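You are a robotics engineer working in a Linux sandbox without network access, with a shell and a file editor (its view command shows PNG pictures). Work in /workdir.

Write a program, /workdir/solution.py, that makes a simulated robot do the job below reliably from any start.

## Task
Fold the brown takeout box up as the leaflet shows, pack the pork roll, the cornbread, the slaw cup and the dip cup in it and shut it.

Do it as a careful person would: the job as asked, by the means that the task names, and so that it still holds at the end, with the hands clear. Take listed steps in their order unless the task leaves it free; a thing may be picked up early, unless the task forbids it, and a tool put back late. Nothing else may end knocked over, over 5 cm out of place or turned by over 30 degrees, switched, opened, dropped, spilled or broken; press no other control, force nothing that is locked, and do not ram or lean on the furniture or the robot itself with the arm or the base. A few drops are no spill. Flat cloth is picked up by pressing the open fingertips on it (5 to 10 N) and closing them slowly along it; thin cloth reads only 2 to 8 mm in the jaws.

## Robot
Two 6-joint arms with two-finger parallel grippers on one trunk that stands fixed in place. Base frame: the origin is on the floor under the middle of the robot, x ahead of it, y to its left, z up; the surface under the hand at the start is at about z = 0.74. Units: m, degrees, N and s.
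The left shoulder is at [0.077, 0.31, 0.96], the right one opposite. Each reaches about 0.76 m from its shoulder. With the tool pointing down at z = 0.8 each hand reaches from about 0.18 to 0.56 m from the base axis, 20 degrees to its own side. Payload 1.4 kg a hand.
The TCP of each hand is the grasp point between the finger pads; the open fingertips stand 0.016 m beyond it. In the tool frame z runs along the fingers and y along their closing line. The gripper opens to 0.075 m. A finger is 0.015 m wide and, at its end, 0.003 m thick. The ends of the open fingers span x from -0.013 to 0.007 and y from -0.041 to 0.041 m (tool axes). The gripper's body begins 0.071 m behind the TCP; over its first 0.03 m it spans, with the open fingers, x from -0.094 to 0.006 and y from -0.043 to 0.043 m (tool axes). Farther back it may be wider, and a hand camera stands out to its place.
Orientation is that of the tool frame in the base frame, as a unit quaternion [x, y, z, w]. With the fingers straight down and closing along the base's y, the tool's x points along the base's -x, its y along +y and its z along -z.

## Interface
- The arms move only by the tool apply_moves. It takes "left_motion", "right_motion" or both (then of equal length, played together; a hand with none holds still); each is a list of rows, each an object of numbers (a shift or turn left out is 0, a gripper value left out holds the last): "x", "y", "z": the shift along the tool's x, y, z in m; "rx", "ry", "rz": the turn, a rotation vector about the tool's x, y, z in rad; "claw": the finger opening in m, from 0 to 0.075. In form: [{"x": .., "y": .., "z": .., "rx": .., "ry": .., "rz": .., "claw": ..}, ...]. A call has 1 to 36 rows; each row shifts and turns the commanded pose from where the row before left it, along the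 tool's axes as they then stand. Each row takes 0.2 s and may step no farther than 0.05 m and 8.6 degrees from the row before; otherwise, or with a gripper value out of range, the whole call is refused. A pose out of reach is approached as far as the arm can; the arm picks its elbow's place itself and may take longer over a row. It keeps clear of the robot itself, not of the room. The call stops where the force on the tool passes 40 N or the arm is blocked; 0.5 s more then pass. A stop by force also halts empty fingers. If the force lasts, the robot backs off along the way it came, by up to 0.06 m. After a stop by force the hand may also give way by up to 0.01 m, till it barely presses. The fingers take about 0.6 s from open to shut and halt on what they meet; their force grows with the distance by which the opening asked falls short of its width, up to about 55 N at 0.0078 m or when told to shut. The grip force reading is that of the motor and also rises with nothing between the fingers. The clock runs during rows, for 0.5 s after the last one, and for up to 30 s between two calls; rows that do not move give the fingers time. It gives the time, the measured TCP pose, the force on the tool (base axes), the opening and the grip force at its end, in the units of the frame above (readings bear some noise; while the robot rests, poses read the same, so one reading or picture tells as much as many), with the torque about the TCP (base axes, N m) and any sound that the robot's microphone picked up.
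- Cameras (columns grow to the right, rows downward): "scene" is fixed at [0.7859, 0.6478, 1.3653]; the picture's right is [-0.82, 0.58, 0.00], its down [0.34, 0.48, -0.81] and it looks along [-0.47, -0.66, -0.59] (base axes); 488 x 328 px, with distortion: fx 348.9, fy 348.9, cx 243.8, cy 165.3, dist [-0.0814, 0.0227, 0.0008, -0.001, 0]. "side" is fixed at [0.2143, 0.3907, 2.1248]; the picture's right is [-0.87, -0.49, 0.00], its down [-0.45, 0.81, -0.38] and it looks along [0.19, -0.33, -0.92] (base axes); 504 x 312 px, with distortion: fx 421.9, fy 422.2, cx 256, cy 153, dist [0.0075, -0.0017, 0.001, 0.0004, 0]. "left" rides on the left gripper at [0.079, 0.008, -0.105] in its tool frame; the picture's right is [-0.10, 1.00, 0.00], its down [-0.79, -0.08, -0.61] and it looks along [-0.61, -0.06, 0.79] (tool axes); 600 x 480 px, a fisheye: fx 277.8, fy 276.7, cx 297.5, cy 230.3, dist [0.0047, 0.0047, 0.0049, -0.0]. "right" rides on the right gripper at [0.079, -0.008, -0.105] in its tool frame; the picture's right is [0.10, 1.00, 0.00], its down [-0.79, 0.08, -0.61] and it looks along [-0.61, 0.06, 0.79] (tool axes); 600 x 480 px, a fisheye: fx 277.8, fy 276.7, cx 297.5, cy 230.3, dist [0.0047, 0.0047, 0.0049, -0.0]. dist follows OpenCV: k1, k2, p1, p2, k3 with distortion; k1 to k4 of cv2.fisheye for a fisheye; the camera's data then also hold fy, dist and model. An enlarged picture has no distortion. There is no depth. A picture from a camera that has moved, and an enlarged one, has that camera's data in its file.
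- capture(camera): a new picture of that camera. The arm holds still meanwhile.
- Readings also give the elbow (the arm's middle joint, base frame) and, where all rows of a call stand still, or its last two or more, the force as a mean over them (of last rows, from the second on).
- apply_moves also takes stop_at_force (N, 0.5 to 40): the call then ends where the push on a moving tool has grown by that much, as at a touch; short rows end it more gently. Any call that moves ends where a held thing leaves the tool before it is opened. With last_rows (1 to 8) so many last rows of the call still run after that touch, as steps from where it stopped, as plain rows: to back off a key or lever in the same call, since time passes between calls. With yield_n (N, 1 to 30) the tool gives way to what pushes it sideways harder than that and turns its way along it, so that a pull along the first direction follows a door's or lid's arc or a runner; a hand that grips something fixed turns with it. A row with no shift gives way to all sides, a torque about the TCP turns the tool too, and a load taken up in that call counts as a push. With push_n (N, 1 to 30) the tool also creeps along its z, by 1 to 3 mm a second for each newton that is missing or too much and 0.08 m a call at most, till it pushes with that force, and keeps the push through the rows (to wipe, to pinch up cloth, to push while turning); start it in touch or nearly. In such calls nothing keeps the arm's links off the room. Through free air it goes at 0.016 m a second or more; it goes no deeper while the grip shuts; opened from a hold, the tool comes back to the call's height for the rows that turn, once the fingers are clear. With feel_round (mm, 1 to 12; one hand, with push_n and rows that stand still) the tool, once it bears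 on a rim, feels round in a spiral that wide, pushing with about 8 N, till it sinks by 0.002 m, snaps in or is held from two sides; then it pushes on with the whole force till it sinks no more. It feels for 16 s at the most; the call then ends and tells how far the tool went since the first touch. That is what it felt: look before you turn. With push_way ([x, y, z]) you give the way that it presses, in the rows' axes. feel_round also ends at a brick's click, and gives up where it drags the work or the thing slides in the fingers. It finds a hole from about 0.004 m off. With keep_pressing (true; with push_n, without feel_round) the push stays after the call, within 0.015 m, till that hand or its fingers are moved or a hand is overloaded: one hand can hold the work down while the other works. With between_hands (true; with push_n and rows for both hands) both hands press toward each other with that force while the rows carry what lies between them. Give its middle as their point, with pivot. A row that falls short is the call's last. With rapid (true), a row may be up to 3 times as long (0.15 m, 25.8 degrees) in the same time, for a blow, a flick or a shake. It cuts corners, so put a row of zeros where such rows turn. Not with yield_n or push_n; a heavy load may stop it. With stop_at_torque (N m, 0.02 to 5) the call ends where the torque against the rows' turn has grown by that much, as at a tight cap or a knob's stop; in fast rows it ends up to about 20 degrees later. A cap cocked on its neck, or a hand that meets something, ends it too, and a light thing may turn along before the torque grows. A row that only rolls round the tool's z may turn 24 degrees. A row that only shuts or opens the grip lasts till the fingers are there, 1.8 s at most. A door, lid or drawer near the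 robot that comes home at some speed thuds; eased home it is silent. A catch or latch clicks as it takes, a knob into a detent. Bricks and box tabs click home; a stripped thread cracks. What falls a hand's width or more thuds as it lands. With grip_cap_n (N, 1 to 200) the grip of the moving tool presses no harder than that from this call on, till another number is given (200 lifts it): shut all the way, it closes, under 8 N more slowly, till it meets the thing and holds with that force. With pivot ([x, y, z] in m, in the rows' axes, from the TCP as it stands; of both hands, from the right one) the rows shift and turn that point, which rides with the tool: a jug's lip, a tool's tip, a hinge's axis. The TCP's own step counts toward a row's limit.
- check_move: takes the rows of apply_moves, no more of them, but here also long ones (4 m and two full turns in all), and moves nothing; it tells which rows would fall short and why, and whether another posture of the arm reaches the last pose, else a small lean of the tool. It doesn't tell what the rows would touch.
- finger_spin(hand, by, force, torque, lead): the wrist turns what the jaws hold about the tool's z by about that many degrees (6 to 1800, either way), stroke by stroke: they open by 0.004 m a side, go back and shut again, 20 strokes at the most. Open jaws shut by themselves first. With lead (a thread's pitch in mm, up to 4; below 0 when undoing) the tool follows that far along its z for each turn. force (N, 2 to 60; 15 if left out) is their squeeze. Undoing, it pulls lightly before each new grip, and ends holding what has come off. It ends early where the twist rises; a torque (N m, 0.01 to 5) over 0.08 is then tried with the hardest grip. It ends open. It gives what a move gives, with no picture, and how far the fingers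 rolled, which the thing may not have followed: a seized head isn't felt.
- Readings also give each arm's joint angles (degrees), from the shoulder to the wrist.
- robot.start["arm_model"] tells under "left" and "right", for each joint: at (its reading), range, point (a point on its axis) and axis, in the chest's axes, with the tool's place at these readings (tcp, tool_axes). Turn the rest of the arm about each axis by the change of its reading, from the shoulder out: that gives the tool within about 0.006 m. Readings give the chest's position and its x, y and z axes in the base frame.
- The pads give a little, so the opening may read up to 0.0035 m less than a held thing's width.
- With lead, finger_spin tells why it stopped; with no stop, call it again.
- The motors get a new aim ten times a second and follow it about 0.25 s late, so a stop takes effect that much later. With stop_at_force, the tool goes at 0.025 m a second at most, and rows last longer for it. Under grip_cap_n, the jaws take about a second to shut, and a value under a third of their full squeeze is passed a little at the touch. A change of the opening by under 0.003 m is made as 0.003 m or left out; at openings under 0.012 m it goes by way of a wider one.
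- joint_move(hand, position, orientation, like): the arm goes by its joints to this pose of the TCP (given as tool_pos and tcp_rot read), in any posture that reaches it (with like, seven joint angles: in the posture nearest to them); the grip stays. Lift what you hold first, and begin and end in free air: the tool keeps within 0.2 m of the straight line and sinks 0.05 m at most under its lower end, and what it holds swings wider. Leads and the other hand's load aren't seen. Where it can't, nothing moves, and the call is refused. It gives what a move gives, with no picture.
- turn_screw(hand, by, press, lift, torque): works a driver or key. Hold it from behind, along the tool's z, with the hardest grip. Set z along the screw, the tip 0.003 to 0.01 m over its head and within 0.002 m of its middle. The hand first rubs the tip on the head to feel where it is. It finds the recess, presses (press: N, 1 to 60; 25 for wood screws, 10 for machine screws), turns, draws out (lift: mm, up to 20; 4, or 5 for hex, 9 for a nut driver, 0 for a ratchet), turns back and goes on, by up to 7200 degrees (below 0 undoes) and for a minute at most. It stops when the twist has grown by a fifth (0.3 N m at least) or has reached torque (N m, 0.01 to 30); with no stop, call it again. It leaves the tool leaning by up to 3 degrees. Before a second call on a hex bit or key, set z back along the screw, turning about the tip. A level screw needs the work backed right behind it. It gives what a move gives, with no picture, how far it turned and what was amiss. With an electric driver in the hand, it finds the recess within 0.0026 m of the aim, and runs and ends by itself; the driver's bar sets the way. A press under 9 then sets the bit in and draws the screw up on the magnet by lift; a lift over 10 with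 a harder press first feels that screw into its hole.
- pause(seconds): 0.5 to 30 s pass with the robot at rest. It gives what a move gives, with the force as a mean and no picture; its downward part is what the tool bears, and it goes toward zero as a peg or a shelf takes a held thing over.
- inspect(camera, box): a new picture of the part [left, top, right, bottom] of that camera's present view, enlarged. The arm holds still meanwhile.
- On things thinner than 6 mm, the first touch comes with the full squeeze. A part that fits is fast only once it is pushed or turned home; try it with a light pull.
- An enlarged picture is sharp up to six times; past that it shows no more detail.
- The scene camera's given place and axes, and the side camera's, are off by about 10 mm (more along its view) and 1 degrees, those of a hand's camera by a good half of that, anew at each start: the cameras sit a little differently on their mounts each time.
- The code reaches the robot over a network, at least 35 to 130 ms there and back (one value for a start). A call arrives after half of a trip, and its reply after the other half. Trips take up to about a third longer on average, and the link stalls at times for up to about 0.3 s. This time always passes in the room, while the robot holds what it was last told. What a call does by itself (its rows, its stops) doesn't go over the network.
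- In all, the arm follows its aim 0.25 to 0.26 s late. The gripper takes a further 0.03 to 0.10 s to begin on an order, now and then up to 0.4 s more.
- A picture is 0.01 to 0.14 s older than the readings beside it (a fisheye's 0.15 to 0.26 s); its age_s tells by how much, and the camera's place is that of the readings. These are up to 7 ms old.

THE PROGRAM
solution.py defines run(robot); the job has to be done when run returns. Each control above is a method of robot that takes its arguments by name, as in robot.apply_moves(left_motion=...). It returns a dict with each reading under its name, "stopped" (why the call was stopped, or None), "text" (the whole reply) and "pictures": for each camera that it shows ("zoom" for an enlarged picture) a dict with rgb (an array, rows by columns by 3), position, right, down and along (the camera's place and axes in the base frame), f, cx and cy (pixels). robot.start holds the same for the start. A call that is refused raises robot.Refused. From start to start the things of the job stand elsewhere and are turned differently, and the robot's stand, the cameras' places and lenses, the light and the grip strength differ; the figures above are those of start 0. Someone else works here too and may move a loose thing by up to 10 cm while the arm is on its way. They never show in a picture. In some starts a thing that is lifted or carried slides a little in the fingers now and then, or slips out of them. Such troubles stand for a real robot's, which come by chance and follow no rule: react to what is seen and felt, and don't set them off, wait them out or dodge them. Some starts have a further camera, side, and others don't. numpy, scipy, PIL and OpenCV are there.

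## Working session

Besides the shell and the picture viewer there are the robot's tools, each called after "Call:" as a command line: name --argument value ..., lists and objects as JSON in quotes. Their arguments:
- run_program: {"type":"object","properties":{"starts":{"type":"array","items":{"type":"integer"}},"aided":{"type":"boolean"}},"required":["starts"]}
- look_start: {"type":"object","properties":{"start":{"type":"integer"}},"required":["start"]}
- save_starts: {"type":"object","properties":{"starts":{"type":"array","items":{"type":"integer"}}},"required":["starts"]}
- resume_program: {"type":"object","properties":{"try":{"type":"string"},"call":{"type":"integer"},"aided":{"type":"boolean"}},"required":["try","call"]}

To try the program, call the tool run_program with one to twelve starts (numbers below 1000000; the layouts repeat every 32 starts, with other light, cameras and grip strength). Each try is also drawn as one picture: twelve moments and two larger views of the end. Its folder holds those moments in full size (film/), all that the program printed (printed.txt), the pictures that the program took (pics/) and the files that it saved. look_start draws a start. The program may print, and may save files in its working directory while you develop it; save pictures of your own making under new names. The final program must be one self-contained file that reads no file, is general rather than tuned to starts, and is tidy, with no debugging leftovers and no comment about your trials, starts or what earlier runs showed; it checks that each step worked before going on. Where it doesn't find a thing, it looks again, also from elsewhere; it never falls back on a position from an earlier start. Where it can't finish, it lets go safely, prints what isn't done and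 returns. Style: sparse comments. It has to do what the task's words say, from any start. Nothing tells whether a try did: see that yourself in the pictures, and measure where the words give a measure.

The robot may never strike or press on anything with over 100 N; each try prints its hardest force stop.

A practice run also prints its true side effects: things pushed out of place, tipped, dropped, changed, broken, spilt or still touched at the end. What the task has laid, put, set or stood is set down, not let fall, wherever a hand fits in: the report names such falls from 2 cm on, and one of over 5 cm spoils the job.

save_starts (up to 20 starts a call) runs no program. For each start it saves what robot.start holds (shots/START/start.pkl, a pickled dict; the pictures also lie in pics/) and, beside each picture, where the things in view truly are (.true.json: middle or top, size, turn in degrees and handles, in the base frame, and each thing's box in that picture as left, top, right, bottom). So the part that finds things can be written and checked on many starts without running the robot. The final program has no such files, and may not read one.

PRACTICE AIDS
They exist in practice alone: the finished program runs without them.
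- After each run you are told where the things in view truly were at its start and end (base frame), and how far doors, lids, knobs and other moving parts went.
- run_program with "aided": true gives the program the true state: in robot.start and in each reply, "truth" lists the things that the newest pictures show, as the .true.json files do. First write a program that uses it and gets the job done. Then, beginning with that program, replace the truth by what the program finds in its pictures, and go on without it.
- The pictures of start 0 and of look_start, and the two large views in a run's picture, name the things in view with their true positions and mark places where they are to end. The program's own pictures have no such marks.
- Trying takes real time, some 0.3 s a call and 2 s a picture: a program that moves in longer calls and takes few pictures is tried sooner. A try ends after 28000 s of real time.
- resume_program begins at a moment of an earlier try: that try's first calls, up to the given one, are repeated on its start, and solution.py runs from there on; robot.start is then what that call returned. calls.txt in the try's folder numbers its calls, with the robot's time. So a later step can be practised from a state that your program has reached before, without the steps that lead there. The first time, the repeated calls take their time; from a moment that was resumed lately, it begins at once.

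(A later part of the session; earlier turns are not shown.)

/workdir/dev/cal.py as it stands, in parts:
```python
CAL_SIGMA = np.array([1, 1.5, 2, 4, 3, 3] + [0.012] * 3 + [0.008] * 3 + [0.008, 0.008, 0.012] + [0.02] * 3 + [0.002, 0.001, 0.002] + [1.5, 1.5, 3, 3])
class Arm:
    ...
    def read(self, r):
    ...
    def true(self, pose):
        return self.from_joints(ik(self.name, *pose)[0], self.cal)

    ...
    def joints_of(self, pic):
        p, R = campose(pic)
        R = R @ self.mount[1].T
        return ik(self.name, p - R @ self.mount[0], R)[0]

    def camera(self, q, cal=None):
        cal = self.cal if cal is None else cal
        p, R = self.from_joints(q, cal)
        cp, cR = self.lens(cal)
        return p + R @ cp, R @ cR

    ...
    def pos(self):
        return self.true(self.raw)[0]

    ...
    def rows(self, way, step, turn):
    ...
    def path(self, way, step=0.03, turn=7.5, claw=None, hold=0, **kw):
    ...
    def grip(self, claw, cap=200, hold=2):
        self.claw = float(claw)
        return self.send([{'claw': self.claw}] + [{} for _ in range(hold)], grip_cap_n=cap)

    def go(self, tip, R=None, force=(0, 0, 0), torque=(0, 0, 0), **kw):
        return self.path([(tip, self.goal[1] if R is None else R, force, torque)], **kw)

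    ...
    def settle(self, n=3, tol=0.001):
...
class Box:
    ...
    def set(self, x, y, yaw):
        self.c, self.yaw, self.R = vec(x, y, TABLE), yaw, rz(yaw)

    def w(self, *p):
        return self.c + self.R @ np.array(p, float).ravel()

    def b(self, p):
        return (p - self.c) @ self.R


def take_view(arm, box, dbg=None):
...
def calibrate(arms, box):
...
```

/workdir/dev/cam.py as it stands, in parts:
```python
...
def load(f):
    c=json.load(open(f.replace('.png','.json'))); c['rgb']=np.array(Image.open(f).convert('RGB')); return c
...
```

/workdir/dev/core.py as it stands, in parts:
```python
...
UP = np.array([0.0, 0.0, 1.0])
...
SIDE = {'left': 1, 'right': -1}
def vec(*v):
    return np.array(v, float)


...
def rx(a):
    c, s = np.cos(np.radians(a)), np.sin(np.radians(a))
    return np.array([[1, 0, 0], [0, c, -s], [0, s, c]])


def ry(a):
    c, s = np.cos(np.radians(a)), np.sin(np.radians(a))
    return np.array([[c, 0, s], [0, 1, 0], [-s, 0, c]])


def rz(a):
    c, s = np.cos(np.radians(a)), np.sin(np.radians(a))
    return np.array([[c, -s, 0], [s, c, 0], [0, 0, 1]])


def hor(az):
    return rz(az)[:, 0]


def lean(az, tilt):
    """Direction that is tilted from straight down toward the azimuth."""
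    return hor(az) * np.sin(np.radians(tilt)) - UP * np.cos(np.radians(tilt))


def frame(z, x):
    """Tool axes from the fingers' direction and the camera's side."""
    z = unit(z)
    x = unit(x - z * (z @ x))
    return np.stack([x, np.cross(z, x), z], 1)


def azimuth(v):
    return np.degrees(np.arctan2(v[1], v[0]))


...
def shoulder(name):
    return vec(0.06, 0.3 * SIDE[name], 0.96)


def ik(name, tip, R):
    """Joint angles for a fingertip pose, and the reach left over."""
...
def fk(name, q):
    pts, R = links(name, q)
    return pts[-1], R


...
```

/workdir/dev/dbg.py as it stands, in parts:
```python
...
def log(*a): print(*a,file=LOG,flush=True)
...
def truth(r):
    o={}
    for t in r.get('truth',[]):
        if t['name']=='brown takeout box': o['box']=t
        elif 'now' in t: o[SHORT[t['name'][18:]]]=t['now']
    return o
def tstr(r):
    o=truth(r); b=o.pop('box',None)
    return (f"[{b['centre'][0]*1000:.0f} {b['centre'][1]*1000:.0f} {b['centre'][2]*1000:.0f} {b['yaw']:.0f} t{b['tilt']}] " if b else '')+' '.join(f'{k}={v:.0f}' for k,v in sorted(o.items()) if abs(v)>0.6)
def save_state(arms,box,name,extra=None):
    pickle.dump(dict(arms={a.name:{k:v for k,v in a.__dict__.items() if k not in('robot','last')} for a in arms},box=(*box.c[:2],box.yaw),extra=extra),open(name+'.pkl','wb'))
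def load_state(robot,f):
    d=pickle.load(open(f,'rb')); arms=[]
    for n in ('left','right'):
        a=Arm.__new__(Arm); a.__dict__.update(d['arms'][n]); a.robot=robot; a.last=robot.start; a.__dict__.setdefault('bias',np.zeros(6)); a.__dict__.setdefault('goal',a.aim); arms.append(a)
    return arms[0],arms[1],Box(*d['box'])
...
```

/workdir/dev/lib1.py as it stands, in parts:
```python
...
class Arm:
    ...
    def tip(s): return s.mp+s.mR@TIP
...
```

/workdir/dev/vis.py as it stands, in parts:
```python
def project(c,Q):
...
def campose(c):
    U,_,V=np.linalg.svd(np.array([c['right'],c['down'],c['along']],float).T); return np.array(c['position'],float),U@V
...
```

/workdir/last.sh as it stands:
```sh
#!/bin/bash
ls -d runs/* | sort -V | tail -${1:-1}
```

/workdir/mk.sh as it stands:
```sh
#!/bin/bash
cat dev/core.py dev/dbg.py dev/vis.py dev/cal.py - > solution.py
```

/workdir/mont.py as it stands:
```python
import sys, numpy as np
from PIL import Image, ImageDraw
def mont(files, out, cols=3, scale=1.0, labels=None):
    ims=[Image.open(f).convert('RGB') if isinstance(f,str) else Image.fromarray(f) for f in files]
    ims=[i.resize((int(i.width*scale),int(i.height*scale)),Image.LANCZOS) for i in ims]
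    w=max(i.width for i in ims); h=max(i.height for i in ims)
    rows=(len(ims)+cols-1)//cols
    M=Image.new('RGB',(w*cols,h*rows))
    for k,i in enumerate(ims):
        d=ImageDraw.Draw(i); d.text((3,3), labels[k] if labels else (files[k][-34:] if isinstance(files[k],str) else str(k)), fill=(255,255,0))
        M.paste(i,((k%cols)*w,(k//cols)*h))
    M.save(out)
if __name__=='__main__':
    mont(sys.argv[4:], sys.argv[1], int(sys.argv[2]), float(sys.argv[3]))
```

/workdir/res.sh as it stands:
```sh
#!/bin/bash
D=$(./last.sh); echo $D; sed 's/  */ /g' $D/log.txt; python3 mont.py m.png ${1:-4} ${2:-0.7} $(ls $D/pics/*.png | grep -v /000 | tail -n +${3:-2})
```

View /workdir/m2.png

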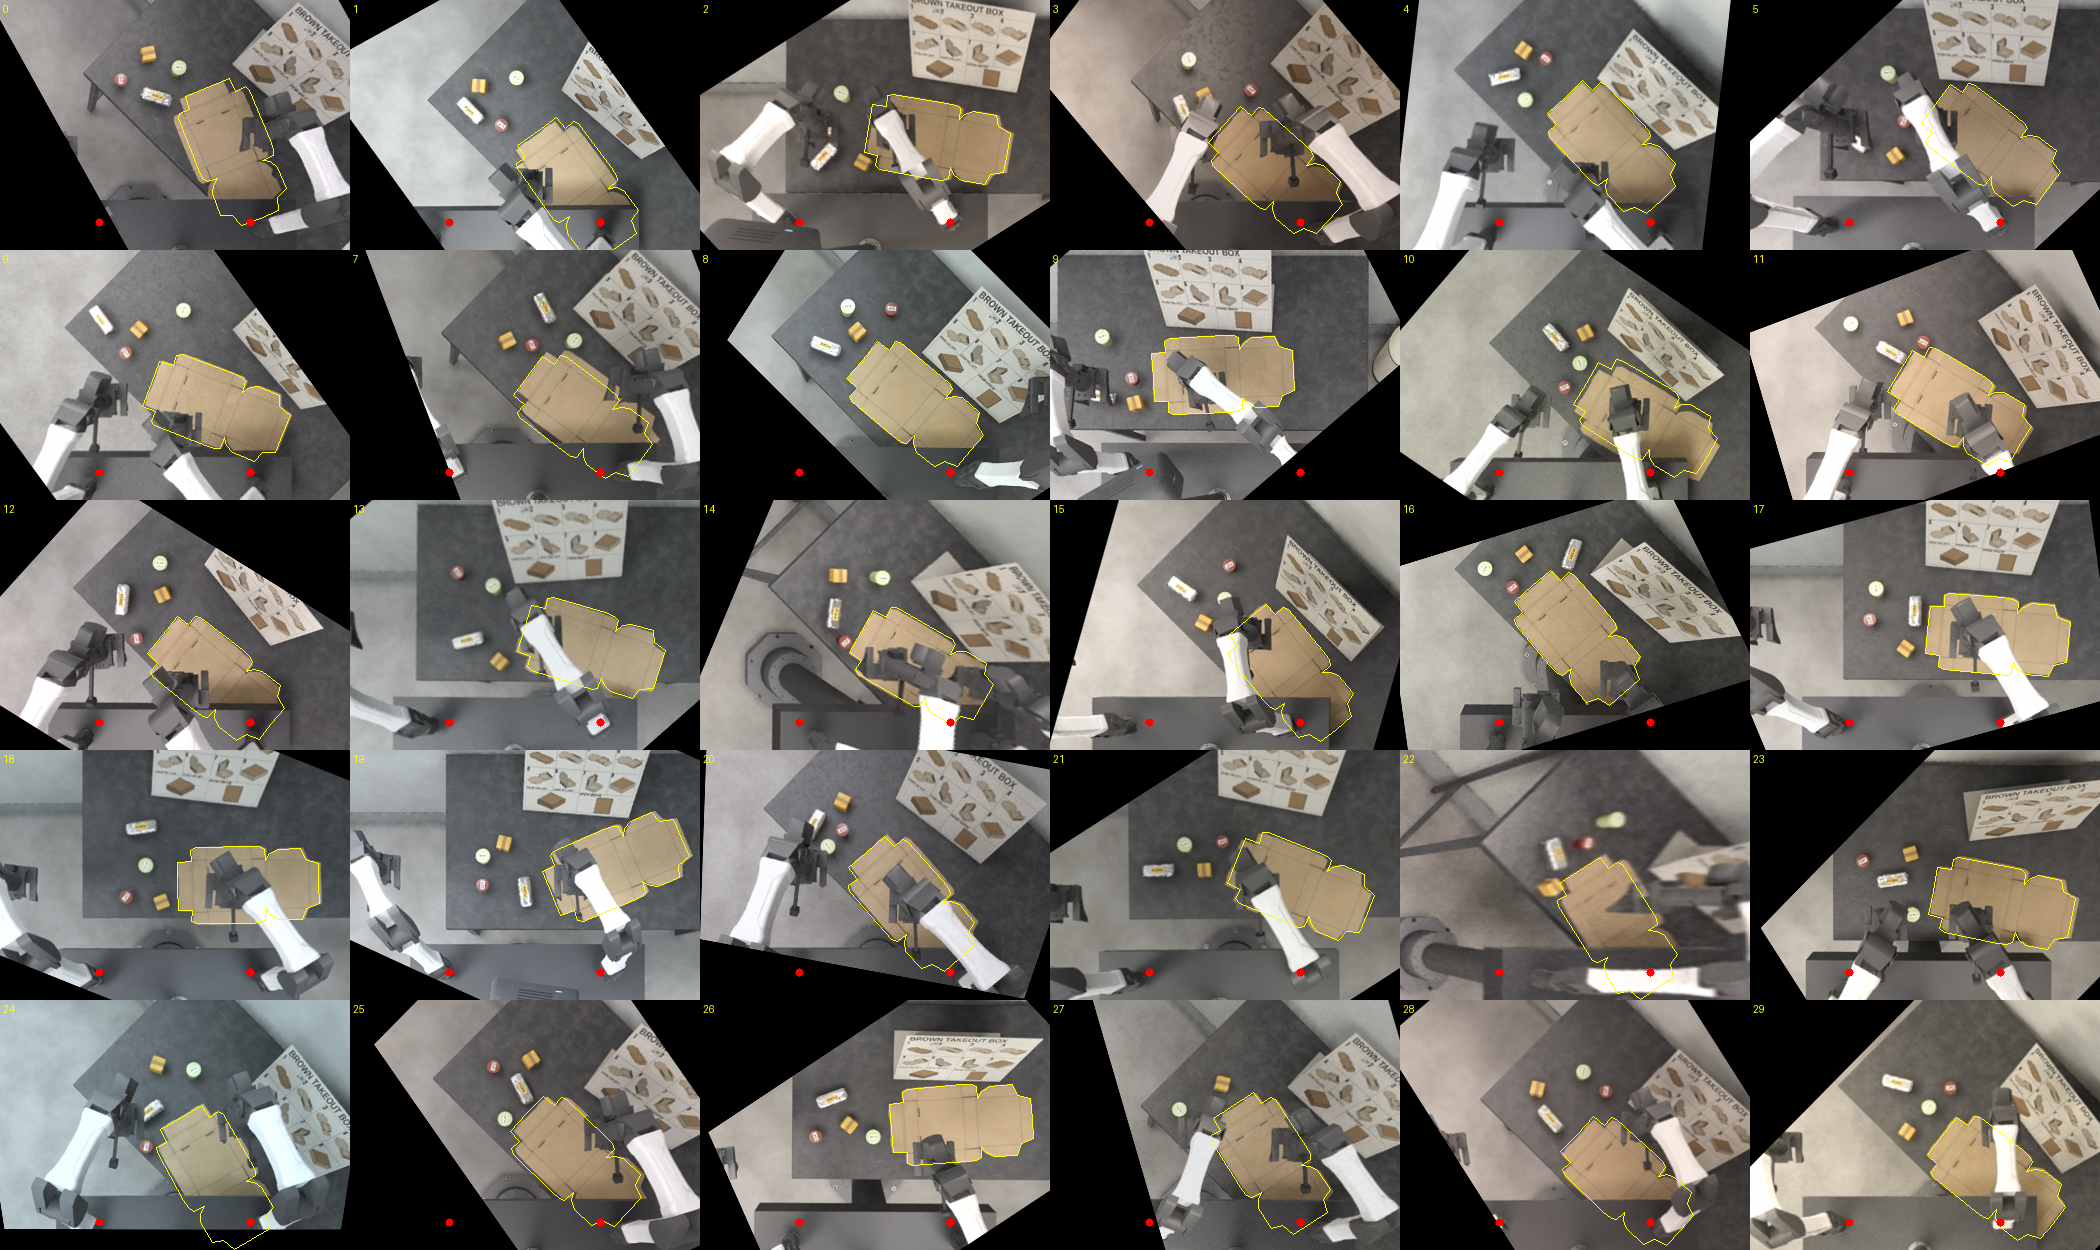

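```bash
cd /workdir && ./mk.sh <<'E'
def feasible(side,t,R):
    q,m=ik(side,t,R)
    cam=t+R@np.array([0.079,0,-0.121])
    return m>0.02 and abs(q[3])<78 and abs(q[5])<100 and abs(q[4])<60 and cam[0]>0.22 and cam[2]>0.79
def park(a):
    a.go(vec(0.25,0.42*SIDE[a.name],0.95),frame(lean(0,10),hor(180)))
def run(robot):
    L,R=Arm(robot,'left'),Arm(robot,'right'); tb=truth(robot.start)['box']; B=Box(*tb['centre'][:2],tb['yaw']); rng=np.random.default_rng(0)
    park(L); park(R)
    for a in (R,L):
        k=0; h=a.name
        while k<8:
            t=B.w(rng.uniform(-0.06,0.12),rng.uniform(-0.2,0.2),rng.uniform(0.05,0.14))
            az=azimuth(t-shoulder(h))
            Rr=frame(lean(az+rng.uniform(-90,90),rng.uniform(0,45)),hor(az+180+rng.uniform(-90,90)))
            if not feasible(h,t,Rr): continue
            if k==0: a.go([t[0],t[1],0.93],Rr)
            a.go(t,Rr,hold=1); log(take_view(a,B)); k+=1
        a.go([*a.pos[:2],0.93]); park(a)
    t0=time.time(); log('rms',calibrate([L,R],B),B.c*1000,B.yaw,time.time()-t0)
    for a in (L,R): log(len(a.views),len(a.tips),a.cal/CAL_SIGMA)
    robot.capture(camera='scene')
    save_state([L,R],B,'cal')
E
```

```text
(no output)
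```

Call:
run_program --starts '[17]' --aided true

```text
start 17: the program ran to its end; ended at 76 s after 41 calls; force stops 0; side effects: none; picture: runs/025_start17/film.png
truly, at the start (base frame, m): brown takeout box middle [0.412, -0.213, 0.741], turned 175.0 degrees; pork roll middle [0.495, 0.037, 0.759], turned -2.0 degrees; brown takeout box inside top [0.412, -0.215, 0.743], turned 175.0 degrees; cornbread middle [0.349, 0.072, 0.757], turned 54.0 degrees; slaw cup middle [0.577, 0.185, 0.76], turned -172.0 degrees; dip cup middle [0.459, 0.211, 0.756], turned 15.0 degrees; brown takeout box right side middle [0.285, -0.203, 0.741], turned to 0.0 degrees (shut 90.0, open 0.0); brown takeout box right front ear middle [0.294, -0.086, 0.741], turned to -0.0 degrees (shut 90.0, open 0.0); brown takeout box front wall middle [0.422, -0.095, 0.741], turned to -0.0 degrees (shut 90.0, open 0.0); brown takeout box wall top middle [0.424, -0.066, 0.741], turned to -0.0 degrees (shut 90.0, open 0.0); brown takeout box right back ear middle [0.275, -0.32, 0.741], turned to 0.0 degrees (shut 90.0, open 0.0); brown takeout box inner wall middle [0.426, -0.036, 0.741], turned to -0.0 degrees (shut 90.0, open 0.0); brown takeout box back wall middle [0.403, -0.331, 0.741], turned to -0.0 degrees (shut 90.0, open 0.0); brown takeout box left side middle [0.54, -0.223, 0.741], turned to 0.0 degrees (shut 90.0, open 0.0); brown takeout box left front ear middle [0.549, -0.106, 0.741], turned to -0.0 degrees (shut 90.0, open 0.0); brown takeout box right lid wing middle [0.276, -0.438, 0.741], turned to 0.0 degrees (shut 90.0, open 0.0)
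truly, at the end (base frame, m): brown takeout box middle [0.412, -0.213, 0.741], turned 175.0 degrees; pork roll middle [0.495, 0.037, 0.759], turned -2.0 degrees; brown takeout box inside top [0.412, -0.215, 0.743], turned 175.0 degrees; cornbread middle [0.349, 0.072, 0.757], turned 54.0 degrees; slaw cup middle [0.577, 0.185, 0.76], turned -172.0 degrees; dip cup middle [0.459, 0.211, 0.756], turned 15.0 degrees; brown takeout box right lid wing middle [0.276, -0.438, 0.741], turned to 0.0 degrees (shut 90.0, open 0.0); brown takeout box right back ear middle [0.275, -0.32, 0.741], turned to 0.0 degrees (shut 90.0, open 0.0); brown takeout box lid middle [0.394, -0.444, 0.741], turned to 0.0 degrees (shut 90.0, open 0.0); brown takeout box lid flap middle [0.386, -0.552, 0.741], turned to 0.0 degrees (shut 90.0, open 0.0); brown takeout box back wall middle [0.403, -0.331, 0.741], turned to -0.0 degrees (shut 90.0, open 0.0); brown takeout box right side middle [0.285, -0.203, 0.741], turned to 0.0 degrees (shut 90.0, open 0.0); brown takeout box left lid wing middle [0.511, -0.457, 0.741], turned to 0.0 degrees (shut 90.0, open 0.0); brown takeout box left back ear middle [0.531, -0.341, 0.741], turned to 0.0 degrees (shut 90.0, open 0.0); brown takeout box right front ear middle [0.294, -0.086, 0.741], turned to -0.0 degrees (shut 90.0, open 0.0); brown takeout box left side middle [0.54, -0.223, 0.741], turned to 0.0 degrees (shut 90.0, open 0.0)
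truly, parts that move: brown takeout box right side turns from 90 (shut) to 0 (open) degrees: 0 at the start, 0 to 0 on the way, 0 at the end; brown takeout box right front ear turns from 90 (shut) to 0 (open) degrees: -0 at the start, -0 to -0 on the way, -0 at the end; brown takeout box front wall turns from 90 (shut) to 0 (open) degrees: -0 at the start, -0 to -0 on the way, -0 at the end; brown takeout box wall top turns from 90 (shut) to 0 (open) degrees: -0 at the start, -0 to -0 on the way, -0 at the end; brown takeout box right back ear turns from 90 (shut) to 0 (open) degrees: 0 at the start, 0 to 0 on the way, 0 at the end; brown takeout box inner wall turns from 90 (shut) to 0 (open) degrees: -0 at the start, -0 to -0 on the way, -0 at the end; brown takeout box back wall turns from 90 (shut) to 0 (open) degrees: -0 at the start, -0 to -0 on the way, -0 at the end; brown takeout box left side turns from 90 (shut) to 0 (open) degrees: 0 at the start, 0 to 0 on the way, 0 at the end
```

```bash
cd /workdir && ./res.sh 6 0.5; tail -2 $(./last.sh)/calls.txt
```

```text
runs/025_start17
117
NOTE right right hand out of reach, approached as far as the arm can: row 8 (row 8: joint 6 at its end (1 is at the shoulder); short by 0.005 m and 4.0 degrees)
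155
95
116
108
129
149
110
184
190
186
192
167
160
158
152
rms 0.6595163289587945 [ 417.9 -213.3 740. ] 175.59261477454055 11.125266313552856
8 12 [ 0.6 -0.3 0.9 0.3 -0.9 -0.5 1.1 0.2 -0.4 0.8 -2.8 0.3 0.3 0. -1.2 -0.6 -0.1 0.5 2.3 0. 0.4 0.1 -0.2 0.6 -0.6]
8 11 [ 0.2 -0.5 0.2 -1.4 -0.1 0.9 -1.3 -0.2 -0.1 -0.3 -0.9 0.1 -0.1 0.4 -0. -0.6 0.4 -0.2 2.5 -1.5 -1.1 0.3 -0. 0.1 -0.6]
40 64.5 s apply_moves
41 75.7 s capture
```

```bash
cd /workdir
python3 - <<'E'
import json,glob,pickle
d=json.load(open(glob.glob('/workdir/shots/17/**/*side*.true.json',recursive=True)[0]))
print(json.dumps(d)[:1500])
import pickle
s=pickle.load(open('/workdir/shots/17/start.pkl','rb')); print(s.keys()); print(s['arm_model']['right'])
E
cat > dev/act.py <<'E'
LIMITS = np.array([[-148, 173], [-88, 118], [2, 175], [-88, 88], [-88, 88], [-118, 118]])
def margin(name,tip,R):
    q,m=ik(name,tip,R)
    return min((q-LIMITS[:,0]).min(),(LIMITS[:,1]-q).min(),m*600)
def park(a):
    a.bias*=0
    if a.pos[2]<0.88: a.go([*a.pos[:2],0.89])
    a.go(vec(0.25,0.42*SIDE[a.name],0.95),frame(lean(0,10),hor(180)))
class Track:
    def __init__(s,robot,B,off):
        s.robot,s.B,s.off,s.ang=robot,B,np.array(off),{}
    def take(s,r):
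        t=truth(r); b=t.pop('box',None)
        if b: s.B.set(b['centre'][0]+s.off[0],b['centre'][1]+s.off[1],b['yaw']+s.off[2])
        s.ang.update(t); return tstr(r)
    def look(s,cam='side'):
        r=s.robot.capture(camera=cam); log('LOOK',s.take(r))
def travel(a,tip,R,z=0.88,claw=None):
    """up, over (through joint space) and down"""
    a.bias*=0
    p0,R0=a.aim
    up=vec(*p0[:2],max(p0[2],z)); over=vec(*tip[:2],max(tip[2],z))
    q0,q1=ik(a.name,up,R0)[0],ik(a.name,over,R)[0]
    way=[(up,R0)]; n=max(1,int(np.abs(q1-q0).max()/15))
    for i in range(1,n+1):
        p,Rr=fk(a.name,q0+(q1-q0)*i/n); p=up+(over-up)*i/n; way.append((p,Rr))
    return a.path(way+[(tip,R)],claw=claw,step=0.04,turn=8.3)
def pinch_roll(a,H,reach,th,N,cap,pitch,flip,top=34,near=0.03):
    """H=(origin on hinge at table level, axes with x outward)"""
    O,M=H
    def ori(phi): return M@ry(-phi)@rx(pitch)@frame(-UP,vec(0,flip,0))
    def pose(A,phi,w,F,share=0,P=0):
        d=M@ry(-phi)@vec(w/2+0.0015,0,0); F=M@vec(*F)
        return O+M@A+d,ori(phi),F,np.cross(d*(2*share-1),F)+M@vec(0,-P*w,0)
    w=0.075; A=vec(max(reach*np.cos(np.radians(th))+0.006-w-0.0015,-near),0,0.003)
    a.bias*=0
    p=pose(A+[0,0,0.06],-2.5,w,(0,0,0))
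    if np.linalg.norm(p[0]-a.pos)>0.1: travel(a,*p[:2],claw=w)
    else: a.go(*p,claw=w)
    a.go(*pose(A+[0,0,0.008],-2.5,w,(0,0,0))); a.settle()
    a.path([pose(A-[0,0,0.002],-2.5,w,(0,0,0)),pose(A,-2.5,w,(0,0,-18),0.5)],step=0.004)
    a.grip(0,cap,4); s='close w=%.1f '%(a.width*1e3)+tstr(a.last)
    w=a.width
    a.path([pose(A,phi,w-phi*0.0001*(1+th/15),(-3,0,-N),0,4) for phi in np.linspace(3,top,7)],turn=8,step=0.03); s+=' roll w=%.1f '%(a.width*1e3)+tstr(a.last)
    a.go(*pose(A,top,0.075,(0,0,-8)),claw=0.075,hold=2,grip_cap_n=200)
    a.path([pose(A+[0,0,0.003],5,0.075,(0,0,-4)),pose(A+[0,0,0.06],0,0.075,(0,0,0))]); log(s,'end',tstr(a.last))
def best_roll(name,H,reach):
    O,M=H; best=None
    for flip in (1,-1):
        for pitch in range(-30,31,10):
            m=min(margin(name,O+M@vec(0.015,0,0.02),M@ry(-phi)@rx(pitch)@frame(-UP,vec(0,flip,0))) for phi in (-3,15,34))
            sc=min(m,20)-abs(pitch)*0.1
            if best is None or sc>best[0]: best=(sc,pitch,flip,m)
    return best
E
cat > mk.sh <<'E'
#!/bin/bash
cat dev/core.py dev/dbg.py dev/vis.py dev/cal.py dev/act.py - > solution.py
E
./mk.sh <<'E'
def run(robot):
    L,R,B=load_state(robot,'/workdir/runs/025_start17/cal.pkl')
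    T=Track(robot,B,[B.c[0]-0.412,B.c[1]+0.213,B.yaw-175]); T.look()
    for s,nm in ((1,'rs'),(-1,'ls')):
        for N,cap in ((26,8),(22,6),(20,6),(18,6),(18,6)):
            th=T.ang.get(nm,0)
            if th>62: break
            H=(B.w(s*0.1016,0,0),B.R@rz(90-90*s)); b=best_roll('right',H,0.053); log(b)
            pinch_roll(R,H,0.053,th,N,cap,b[1],b[2]); T.look('right')
    park(R); T.look('scene')
    save_state([L,R],B,'s',T.off)
E
```

```text
{"time_s": 0.0, "things": [{"name": "brown takeout box", "centre": [0.412, -0.213, 0.741], "size": [0.203, 0.183, 0.003], "yaw": 175.0, "tilt": 0, "foot_top_z": [0.74, 0.743], "box": [293, 138, 369, 206]}, {"name": "pork roll", "centre": [0.495, 0.037, 0.759], "size": [0.125, 0.052, 0.038], "yaw": -2.0, "tilt": 0, "foot_top_z": [0.74, 0.778], "box": [241, 102, 267, 145]}, {"name": "brown takeout box inside", "top": [0.412, -0.215, 0.743], "size": [0.176, 0.146], "yaw": 175.0}, {"name": "cornbread", "centre": [0.349, 0.072, 0.757], "size": [0.052, 0.052, 0.034], "yaw": 54.0, "tilt": 0, "foot_top_z": [0.74, 0.774], "box": [217, 154, 241, 179]}, {"name": "slaw cup", "centre": [0.577, 0.185, 0.76], "size": [0.056, 0.056, 0.04], "yaw": -172.0, "tilt": 0, "foot_top_z": [0.74, 0.78], "box": [204, 74, 223, 94]}, {"name": "dip cup", "centre": [0.459, 0.211, 0.756], "size": [0.05, 0.05, 0.032], "yaw": 15.0, "tilt": 0, "foot_top_z": [0.74, 0.772], "box": [186, 110, 203, 127]}, {"name": "brown takeout box right side", "centre": [0.285, -0.203, 0.741], "moves": "turns", "axis": [0.08, 1.0, 0.0], "pivot": [0.311, -0.205, 0.741], "now": 0.0, "shut_open": [90.0, 0.0], "box": [283, 195, 338, 231]}, {"name": "brown takeout box right front ear", "centre": [0.294, -0.086, 0.741], "handles": [[0.3, -0.064, 0.741]], "moves": "turns", "axis":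 [1.0, -0.08, 0.0], "pivot": [0.291, -0.115, 0.741], "now": -0.0, "shut_open": [90.0, 0.0], "box": [265, 189, 289, 211]}, {"name": "brown takeout box front wal
dict_keys(['stopped', 'text', 't', 'left_tool_pos', 'left_tcp_rot', 'left_wrist_force', 'left_wrist_torque', 'left_gripper_width', 'left_finger_force', 'left_joint angles', 'left_elbow', 'right_tool_pos', 'right_tcp_rot', 'right_wrist_force', 'right_wrist_torque', 'right_gripper_width', 'right_finger_force', 'right_joint angles', 'right_elbow', 'chest position', 'chest axes', 'pictures', 'arm_model'])
{'at': [27.32, 9.48, 0.0, 91.08, 80.52, 89.61, 27.16], 'range': [[-148.0, 173.0], [-88.0, 118.0], [0.0, 0.0], [2.0, 175.0], [-88.0, 88.0], [2.0, 178.0], [-118.0, 118.0]], 'point': [[0.06, -0.3, -0.0409], [0.0778, -0.2908, 0.0], [0.0778, -0.2908, 0.0], [0.1164, -0.2708, 0.2604], [0.3401, -0.1553, 0.2745], [0.374, -0.1378, 0.1998], [0.3382, -0.156, 0.1652]], 'axis': [[0.0, 0.0, 1.0], [-0.459, 0.8885, 0.0], [0.0, 0.0, 0.0], [-0.459, 0.8885, 0.0], [-0.459, 0.8885, 0.0], [-0.8883, -0.4589, 0.0187], [-0.0197, -0.0026, -0.9998]], 'slides': [False, False, False, False, False, False, False], 'tcp': [0.2916, -0.1565, 0.0351], 'tool_axes': [[-0.9998, -0.0027, 0.0197], [-0.0028, 1.0, -0.0025], [-0.0197, -0.0026, -0.9998]]}
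```

Call:
resume_program --try "025_start17" --call 41 --aided true

```text
start 17: the program ran to its end; ended at 289 s after 107 calls; force stops 1, the hardest at 40 N; side effects: none; picture: runs/026_start17/film.png
truly, at the start (base frame, m): brown takeout box middle [0.412, -0.213, 0.741], turned 175.0 degrees; pork roll middle [0.495, 0.037, 0.759], turned -2.0 degrees; brown takeout box inside top [0.412, -0.215, 0.743], turned 175.0 degrees; cornbread middle [0.349, 0.072, 0.757], turned 54.0 degrees; slaw cup middle [0.577, 0.185, 0.76], turned -172.0 degrees; dip cup middle [0.459, 0.211, 0.756], turned 15.0 degrees; brown takeout box right side middle [0.285, -0.203, 0.741], turned to 0.0 degrees (shut 90.0, open 0.0); brown takeout box right front ear middle [0.294, -0.086, 0.741], turned to -0.0 degrees (shut 90.0, open 0.0); brown takeout box front wall middle [0.422, -0.095, 0.741], turned to -0.0 degrees (shut 90.0, open 0.0); brown takeout box wall top middle [0.424, -0.066, 0.741], turned to -0.0 degrees (shut 90.0, open 0.0); brown takeout box right back ear middle [0.275, -0.32, 0.741], turned to 0.0 degrees (shut 90.0, open 0.0); brown takeout box inner wall middle [0.426, -0.036, 0.741], turned to -0.0 degrees (shut 90.0, open 0.0); brown takeout box back wall middle [0.403, -0.331, 0.741], turned to -0.0 degrees (shut 90.0, open 0.0); brown takeout box left side middle [0.54, -0.223, 0.741], turned to 0.0 degrees (shut 90.0, open 0.0); brown takeout box left front ear middle [0.549, -0.106, 0.741], turned to -0.0 degrees (shut 90.0, open 0.0); brown takeout box right lid wing middle [0.276, -0.438, 0.741], turned to 0.0 degrees (shut 90.0, open 0.0)
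truly, at the end (base frame, m): brown takeout box middle [0.344, -0.203, 0.741], turned 180.0 degrees; pork roll middle [0.495, 0.037, 0.759], turned -2.0 degrees; brown takeout box inside top [0.344, -0.205, 0.743], turned 180.0 degrees; cornbread middle [0.349, 0.072, 0.757], turned 54.0 degrees; slaw cup middle [0.577, 0.185, 0.76], turned -172.0 degrees; dip cup middle [0.459, 0.211, 0.756], turned 15.0 degrees; brown takeout box right lid wing middle [0.225, -0.437, 0.742], turned to 0.0 degrees (shut 90.0, open 0.0); brown takeout box lid middle [0.343, -0.434, 0.742], turned to -0.0 degrees (shut 90.0, open 0.0); brown takeout box right back ear middle [0.215, -0.32, 0.742], turned to 0.2 degrees (shut 90.0, open 0.0); brown takeout box back wall middle [0.344, -0.321, 0.742], turned to 0.0 degrees (shut 90.0, open 0.0); brown takeout box lid flap middle [0.343, -0.543, 0.741], turned to 0.0 degrees (shut 90.0, open 0.0); brown takeout box left lid wing middle [0.461, -0.438, 0.742], turned to 0.6 degrees (shut 90.0, open 0.0); brown takeout box right side middle [0.216, -0.203, 0.742], turned to 0.1 degrees (shut 90.0, open 0.0); brown takeout box left back ear middle [0.471, -0.321, 0.745], turned to 0.3 degrees (shut 90.0, open 0.0); brown takeout box left side middle [0.472, -0.204, 0.745], turned to 8.0 degrees (shut 90.0, open 0.0); brown takeout box right front ear middle [0.216, -0.085, 0.742], turned to 0.2 degrees (shut 90.0, open 0.0)
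truly, parts that move: brown takeout box right side turns from 90 (shut) to 0 (open) degrees: 0 at the start, 0 to 0.1 on the way, 0.1 at the end; brown takeout box right front ear turns from 90 (shut) to 0 (open) degrees: -0 at the start, -0 to 0.2 on the way, 0.2 at the end; brown takeout box front wall turns from 90 (shut) to 0 (open) degrees: -0 at the start, -0 to 0.3 on the way, 0.1 at the end; brown takeout box wall top turns from 90 (shut) to 0 (open) degrees: -0 at the start, -0.1 to -0 on the way, -0.1 at the end; brown takeout box right back ear turns from 90 (shut) to 0 (open) degrees: 0 at the start, 0 to 0.2 on the way, 0.2 at the end; brown takeout box inner wall turns from 90 (shut) to 0 (open) degrees: -0 at the start, -0 to -0 on the way, -0 at the end; brown takeout box back wall turns from 90 (shut) to 0 (open) degrees: -0 at the start, -0 to 1.2 on the way, 0 at the end; brown takeout box left side turns from 90 (shut) to 0 (open) degrees: 0 at the start, 0 to 18 on the way, 8 at the end
```

```bash
cd /workdir && ./res.sh 4 0.6; tail -2 $(./last.sh)/calls.txt
```

```text
runs/026_start17
LOOK [412 -213 741 175 t0] 
(20.0, 0, 1, np.float64(20.44255305978109))
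close w=66.9 [410 -213 741 176 t0] roll w=27.2 [410 -213 741 176 t0] end [409 -213 741 176 t0] 
LOOK [409 -213 741 176 t0] 
(20.0, 0, 1, np.float64(20.87326849820728))
close w=69.2 [407 -212 741 176 t0] roll w=36.1 [407 -212 741 176 t0] end [407 -212 741 176 t0] 
LOOK [407 -212 741 176 t0] 
(20.0, 0, 1, np.float64(21.18333713246993))
close w=70.0 [405 -211 741 176 t0] roll w=33.6 [404 -211 741 176 t0] end [404 -211 741 176 t0] 
LOOK [404 -211 741 176 t0] 
(20.0, 0, 1, np.float64(21.659914213286015))
close w=64.4 [401 -210 741 176 t0] roll w=21.8 [400 -209 741 176 t0] end [400 -209 741 176 t0] 
LOOK [400 -209 741 176 t0] 
(20.0, 0, 1, np.float64(22.271114282274993))
close w=70.0 [398 -209 741 176 t0] roll w=38.6 [397 -208 741 176 t0] end [397 -208 741 176 t0] 
LOOK [397 -208 741 176 t0] 
(20.0, 0, -1, np.float64(24.31980344696967))
NOTE right right hand out of reach, approached as far as the arm can: row 13 (row 13: joint 4 at its end (1 is at the shoulder); short by 0.021 m and 1.0 degrees)
NOTE right stopped in row 7 (right hand): the force on the tool passed its limit at 40 N (the readings are from after the stop); the commanded pose is now the measured one
close w=68.6 [398 -208 741 176 t0] roll w=59.6 [396 -208 741 176 t0] ls=18 end [395 -207 741 177 t0] ls=18
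LOOK [395 -207 741 177 t0] ls=18
(20.0, 0, -1, np.float64(25.328529801613342))
NOTE right stopped in row 8 (right hand): the arm was blocked (hand on something outside); the commanded pose is now the measured one
close w=52.4 [396 -207 742 176 t0] lw=1 roll w=10.9 [397 -207 741 176 t0] ls=8 lw=1 end [387 -207 742 177 t0] ls=8 lw=1
LOOK [387 -207 742 177 t0] ls=8 lw=1
(20.0, 0, -1, np.float64(28.077557846502152))
NOTE right stopped in row 8 (right hand): the arm was blocked (hand on something outside); the commanded pose is now the measured one
close w=44.2 [385 -207 742 178 t1] lw=1 roll w=0.0 [371 -207 741 179 t0] ls=8 lw=1 end [363 -207 741 180 t0] ls=8
LOOK [363 -207 741 180 t0] ls=8
(20.0, 0, 1, np.float64(21.47200102700127))
NOTE right stopped in row 7 (right hand): the arm was blocked (hand on something outside); the commanded pose is now the measured one
close w=51.8 [374 -202 741 178 t0] roll w=0.0 [363 -204 741 178 t0] ls=8 end [362 -204 741 178 t0] ls=8
LOOK [362 -204 741 178 t0] ls=8
(20.0, 0, -1, np.float64(33.30116537384644))
close w=49.6 [362 -204 742 178 t0] roll w=0.0 [350 -204 741 180 t0] ls=8 end [344 -203 741 180 t0] ls=8
LOOK [344 -203 741 180 t0] ls=8
LOOK [344 -203 741 180 t0] ls=8
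147 289.0 s apply_moves
148 289.1 s capture
```

View /workdir/m.png

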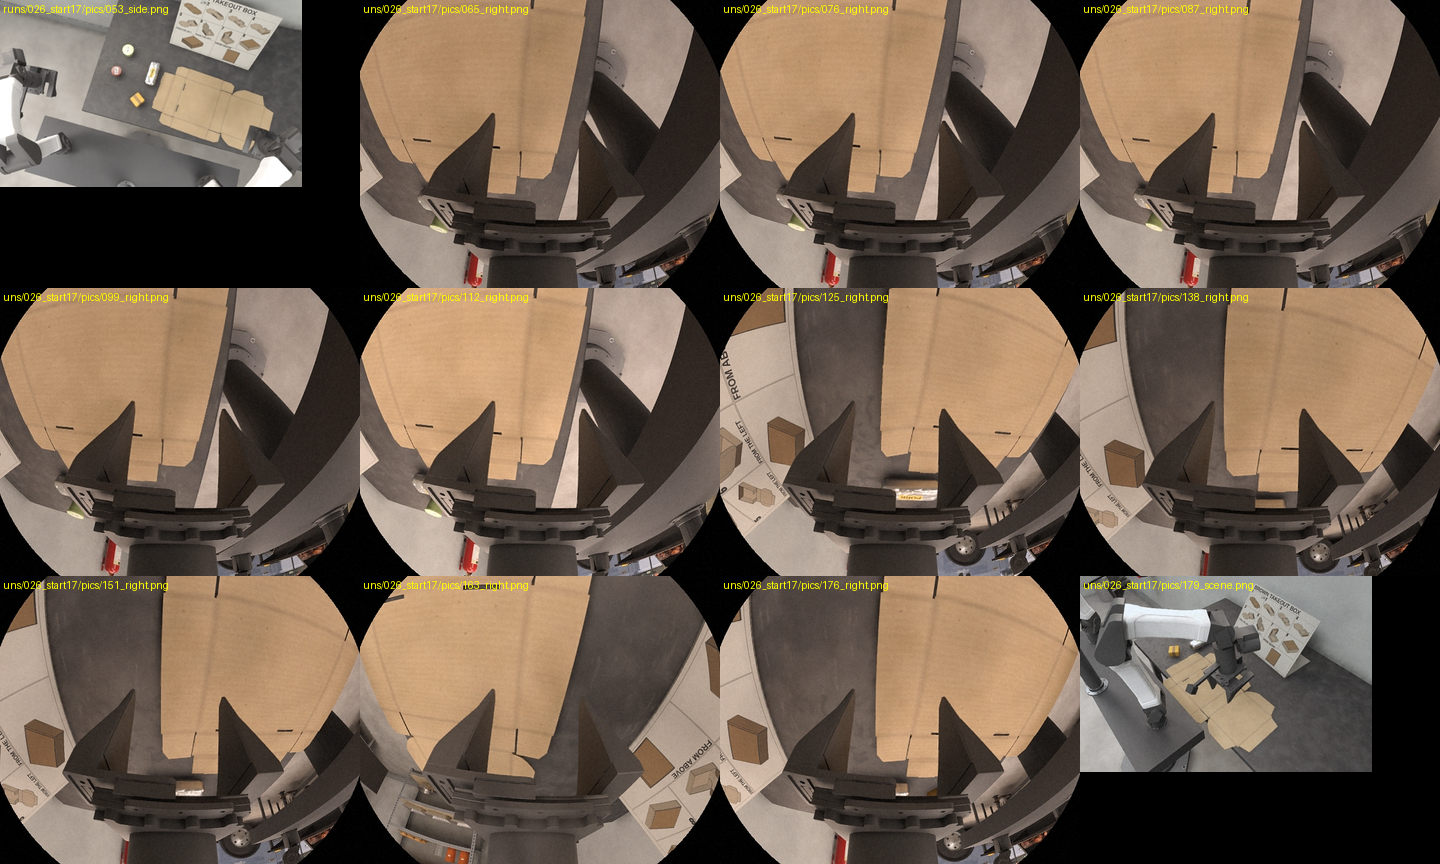

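```bash
cd /workdir
./mk.sh <<'E'
def run(robot):
    L,R,B=load_state(robot,'/workdir/runs/025_start17/cal.pkl')
    out=[]
    L.go(vec(0.40,0.12,0.90),frame(lean(-90,50),vec(0,0,1)),claw=0.075)
    log(ik('left',*L.aim))
    for claw,az in ((0.075,180),(0.0,180),(0.0,90),(0.075,90)):
        R.go(vec(0.40,-0.13,0.80),frame(-UP,hor(az)),claw=claw,hold=4)
        p=robot.capture(camera='left')['pictures']['left']
        cp,cR=L.camera(L.joints_of(p)); tp,tR=R.true(R.raw)
        out.append((p,cp,cR,tp,tR,R.width))
        uv=project(p,(tp+vec(0,0,0.02)-cp)@cR)
        z=robot.inspect(camera='left',box=[int(uv[0]-60),int(uv[1]-50),int(uv[0]+60),int(uv[1]+50)])['pictures']['zoom']
        out.append(z)
    pickle.dump(out,open('hand.pkl','wb'))
E
python3 - <<'E'
exec(open('/workdir/dev/core.py').read())
for az,t,x in ((-90,50,UP),(-90,60,hor(0)),(-90,70,-UP),(-90,75,-UP),(-60,75,-UP)):
    print(ik('left',vec(0.4,0.12,0.9),frame(lean(az,t),x)))
E
```

```text
(array([ -1.99566488,  24.55394003, 113.87091634,  39.19864748,
       -49.9586021 , -93.10292247]), np.float64(0.18465249361403335))
(array([ -4.33466071,  14.23768685, 126.4481714 ,  31.85586244,
       -59.71734198, 171.3797374 ]), np.float64(0.229951268148181))
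(array([ -4.08201693,  20.18579724, 114.84390324,  33.90421901,
       -69.6044048 ,  78.21385465]), np.float64(0.18802166636397072))
(array([ -2.65572935,  22.02716434, 115.87034775,  32.29174024,
       -74.77203225,  79.83955741]), np.float64(0.19160150610575183))
(array([ -8.33303344,   5.10527829, 152.38085825, -44.12107322,
       -49.26101701,  18.12500896]), np.float64(0.33349039954771864))
```

```bash
cd /workdir && ./mk.sh <<'E'
def run(robot):
    L,R,B=load_state(robot,'/workdir/runs/025_start17/cal.pkl')
    out=[]
    L.go(vec(0.36,0.06,0.83),frame(lean(-90,52),-UP),claw=0.075)
    for claw,az in ((0.075,180),(0.0,180),(0.0,90),(0.075,90)):
        R.go(vec(0.36,-0.15,0.80),frame(-UP,hor(az)),claw=claw,hold=4)
        p=robot.capture(camera='left')['pictures']['left']
        cp,cR=L.camera(L.joints_of(p)); tp,tR=R.true(R.raw)
        uv=project(p,(tp+vec(0,0,0.03)-cp)@cR)
        z=robot.inspect(camera='left',box=[int(uv[0]-60),int(uv[1]-50),int(uv[0]+60),int(uv[1]+50)])['pictures']['zoom']
        out.append((p,z,cp,cR,tp,tR,R.width))
    pickle.dump(out,open('hand.pkl','wb'))
E
```

```text
(no output)
```

Call:
resume_program --try "025_start17" --call 41

```text
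start 17: the program ran to its end; ended at 91 s after 13 calls; force stops 0; side effects: none; picture: runs/027_start17/film.png
truly, at the start (base frame, m): brown takeout box middle [0.412, -0.213, 0.741], turned 175.0 degrees; pork roll middle [0.495, 0.037, 0.759], turned -2.0 degrees; brown takeout box inside top [0.412, -0.215, 0.743], turned 175.0 degrees; cornbread middle [0.349, 0.072, 0.757], turned 54.0 degrees; slaw cup middle [0.577, 0.185, 0.76], turned -172.0 degrees; dip cup middle [0.459, 0.211, 0.756], turned 15.0 degrees; brown takeout box right side middle [0.285, -0.203, 0.741], turned to 0.0 degrees (shut 90.0, open 0.0); brown takeout box right front ear middle [0.294, -0.086, 0.741], turned to -0.0 degrees (shut 90.0, open 0.0); brown takeout box front wall middle [0.422, -0.095, 0.741], turned to -0.0 degrees (shut 90.0, open 0.0); brown takeout box wall top middle [0.424, -0.066, 0.741], turned to -0.0 degrees (shut 90.0, open 0.0); brown takeout box right back ear middle [0.275, -0.32, 0.741], turned to 0.0 degrees (shut 90.0, open 0.0); brown takeout box inner wall middle [0.426, -0.036, 0.741], turned to -0.0 degrees (shut 90.0, open 0.0); brown takeout box back wall middle [0.403, -0.331, 0.741], turned to -0.0 degrees (shut 90.0, open 0.0); brown takeout box left side middle [0.54, -0.223, 0.741], turned to 0.0 degrees (shut 90.0, open 0.0); brown takeout box left front ear middle [0.549, -0.106, 0.741], turned to -0.0 degrees (shut 90.0, open 0.0); brown takeout box right lid wing middle [0.276, -0.438, 0.741], turned to 0.0 degrees (shut 90.0, open 0.0)
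truly, at the end (base frame, m): brown takeout box middle [0.412, -0.213, 0.741], turned 175.0 degrees; pork roll middle [0.495, 0.037, 0.759], turned -2.0 degrees; brown takeout box inside top [0.412, -0.215, 0.743], turned 175.0 degrees; cornbread middle [0.349, 0.072, 0.757], turned 54.0 degrees; slaw cup middle [0.577, 0.185, 0.76], turned -172.0 degrees; dip cup middle [0.459, 0.211, 0.756], turned 15.0 degrees; brown takeout box right side middle [0.285, -0.203, 0.741], turned to 0.0 degrees (shut 90.0, open 0.0); brown takeout box front wall middle [0.422, -0.095, 0.741], turned to -0.0 degrees (shut 90.0, open 0.0); brown takeout box right front ear middle [0.294, -0.086, 0.741], turned to -0.0 degrees (shut 90.0, open 0.0); brown takeout box wall top middle [0.424, -0.066, 0.741], turned to -0.0 degrees (shut 90.0, open 0.0); brown takeout box inner wall middle [0.426, -0.036, 0.741], turned to -0.0 degrees (shut 90.0, open 0.0); brown takeout box back wall middle [0.403, -0.331, 0.741], turned to -0.0 degrees (shut 90.0, open 0.0); brown takeout box right back ear middle [0.275, -0.32, 0.741], turned to 0.0 degrees (shut 90.0, open 0.0); brown takeout box left side middle [0.54, -0.223, 0.741], turned to 0.0 degrees (shut 90.0, open 0.0); brown takeout box left front ear middle [0.549, -0.106, 0.741], turned to -0.0 degrees (shut 90.0, open 0.0); brown takeout box left back ear middle [0.531, -0.341, 0.741], turned to 0.0 degrees (shut 90.0, open 0.0)
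truly, parts that move: brown takeout box right side turns from 90 (shut) to 0 (open) degrees: 0 at the start, 0 to 0 on the way, 0 at the end; brown takeout box right front ear turns from 90 (shut) to 0 (open) degrees: -0 at the start, -0 to -0 on the way, -0 at the end; brown takeout box front wall turns from 90 (shut) to 0 (open) degrees: -0 at the start, -0 to -0 on the way, -0 at the end; brown takeout box wall top turns from 90 (shut) to 0 (open) degrees: -0 at the start, -0 to -0 on the way, -0 at the end; brown takeout box right back ear turns from 90 (shut) to 0 (open) degrees: 0 at the start, 0 to 0 on the way, 0 at the end; brown takeout box inner wall turns from 90 (shut) to 0 (open) degrees: -0 at the start, -0 to -0 on the way, -0 at the end; brown takeout box back wall turns from 90 (shut) to 0 (open) degrees: -0 at the start, -0 to -0 on the way, -0 at the end; brown takeout box left side turns from 90 (shut) to 0 (open) degrees: 0 at the start, 0 to 0 on the way, 0 at the end
```

```bash
cd /workdir && D=$(./last.sh); cat $D/log.txt; cat > t.py <<'E'
import sys,pickle
exec(open('dev/core.py').read()); exec(open('dev/vis.py').read())
out=pickle.load(open(sys.argv[1]+'/hand.pkl','rb')); rows=[[],[]]
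for k,(p,z,cp,cR,tp,tR,w) in enumerate(out):
    # resample onto the plane through the fingertip, in tool coordinates
    ax=0 if k<2 else 1
    for j,(src,s,half,top) in enumerate(((p,0.0006,0.15,0.27),(z,0.0002,0.05,0.09))):
        a,b=np.meshgrid(np.arange(-half,half,s),np.arange(-top,0.33*half-0.0,s)[:520])
        P=tp+a[...,None]*tR[:,ax]+b[...,None]*tR[:,2]
        Q=(P-cp)@cR
        if j: Q=Q@campose(p)[1].T@campose(z)[1]
        uv=project(src,Q).astype(np.float32)
        im=cv2.remap(src['rgb'],uv[...,0],uv[...,1],cv2.INTER_LINEAR)
        im=(255*(im/255.)**0.6).astype(np.uint8)
        g=0.05 if j==0 else 0.01
        for v in np.arange(-0.3,0.3,g):
            cv2.line(im,(int(round((v+half)/s)),0),(int(round((v+half)/s)),999),(255,0,0) if abs(v)<1e-6 else (0,200,255),1)
            cv2.line(im,(0,int(round((v+top)/s))),(999,int(round((v+top)/s))),(255,0,0) if abs(v)<1e-6 else (0,200,255),1)
        rows[j].append(im[:520,:500])
cv2.imwrite('m.png',np.vstack([np.hstack(r) for r in rows])[...,::-1])
E
python3 t.py $D
```

```text
(no output)
```

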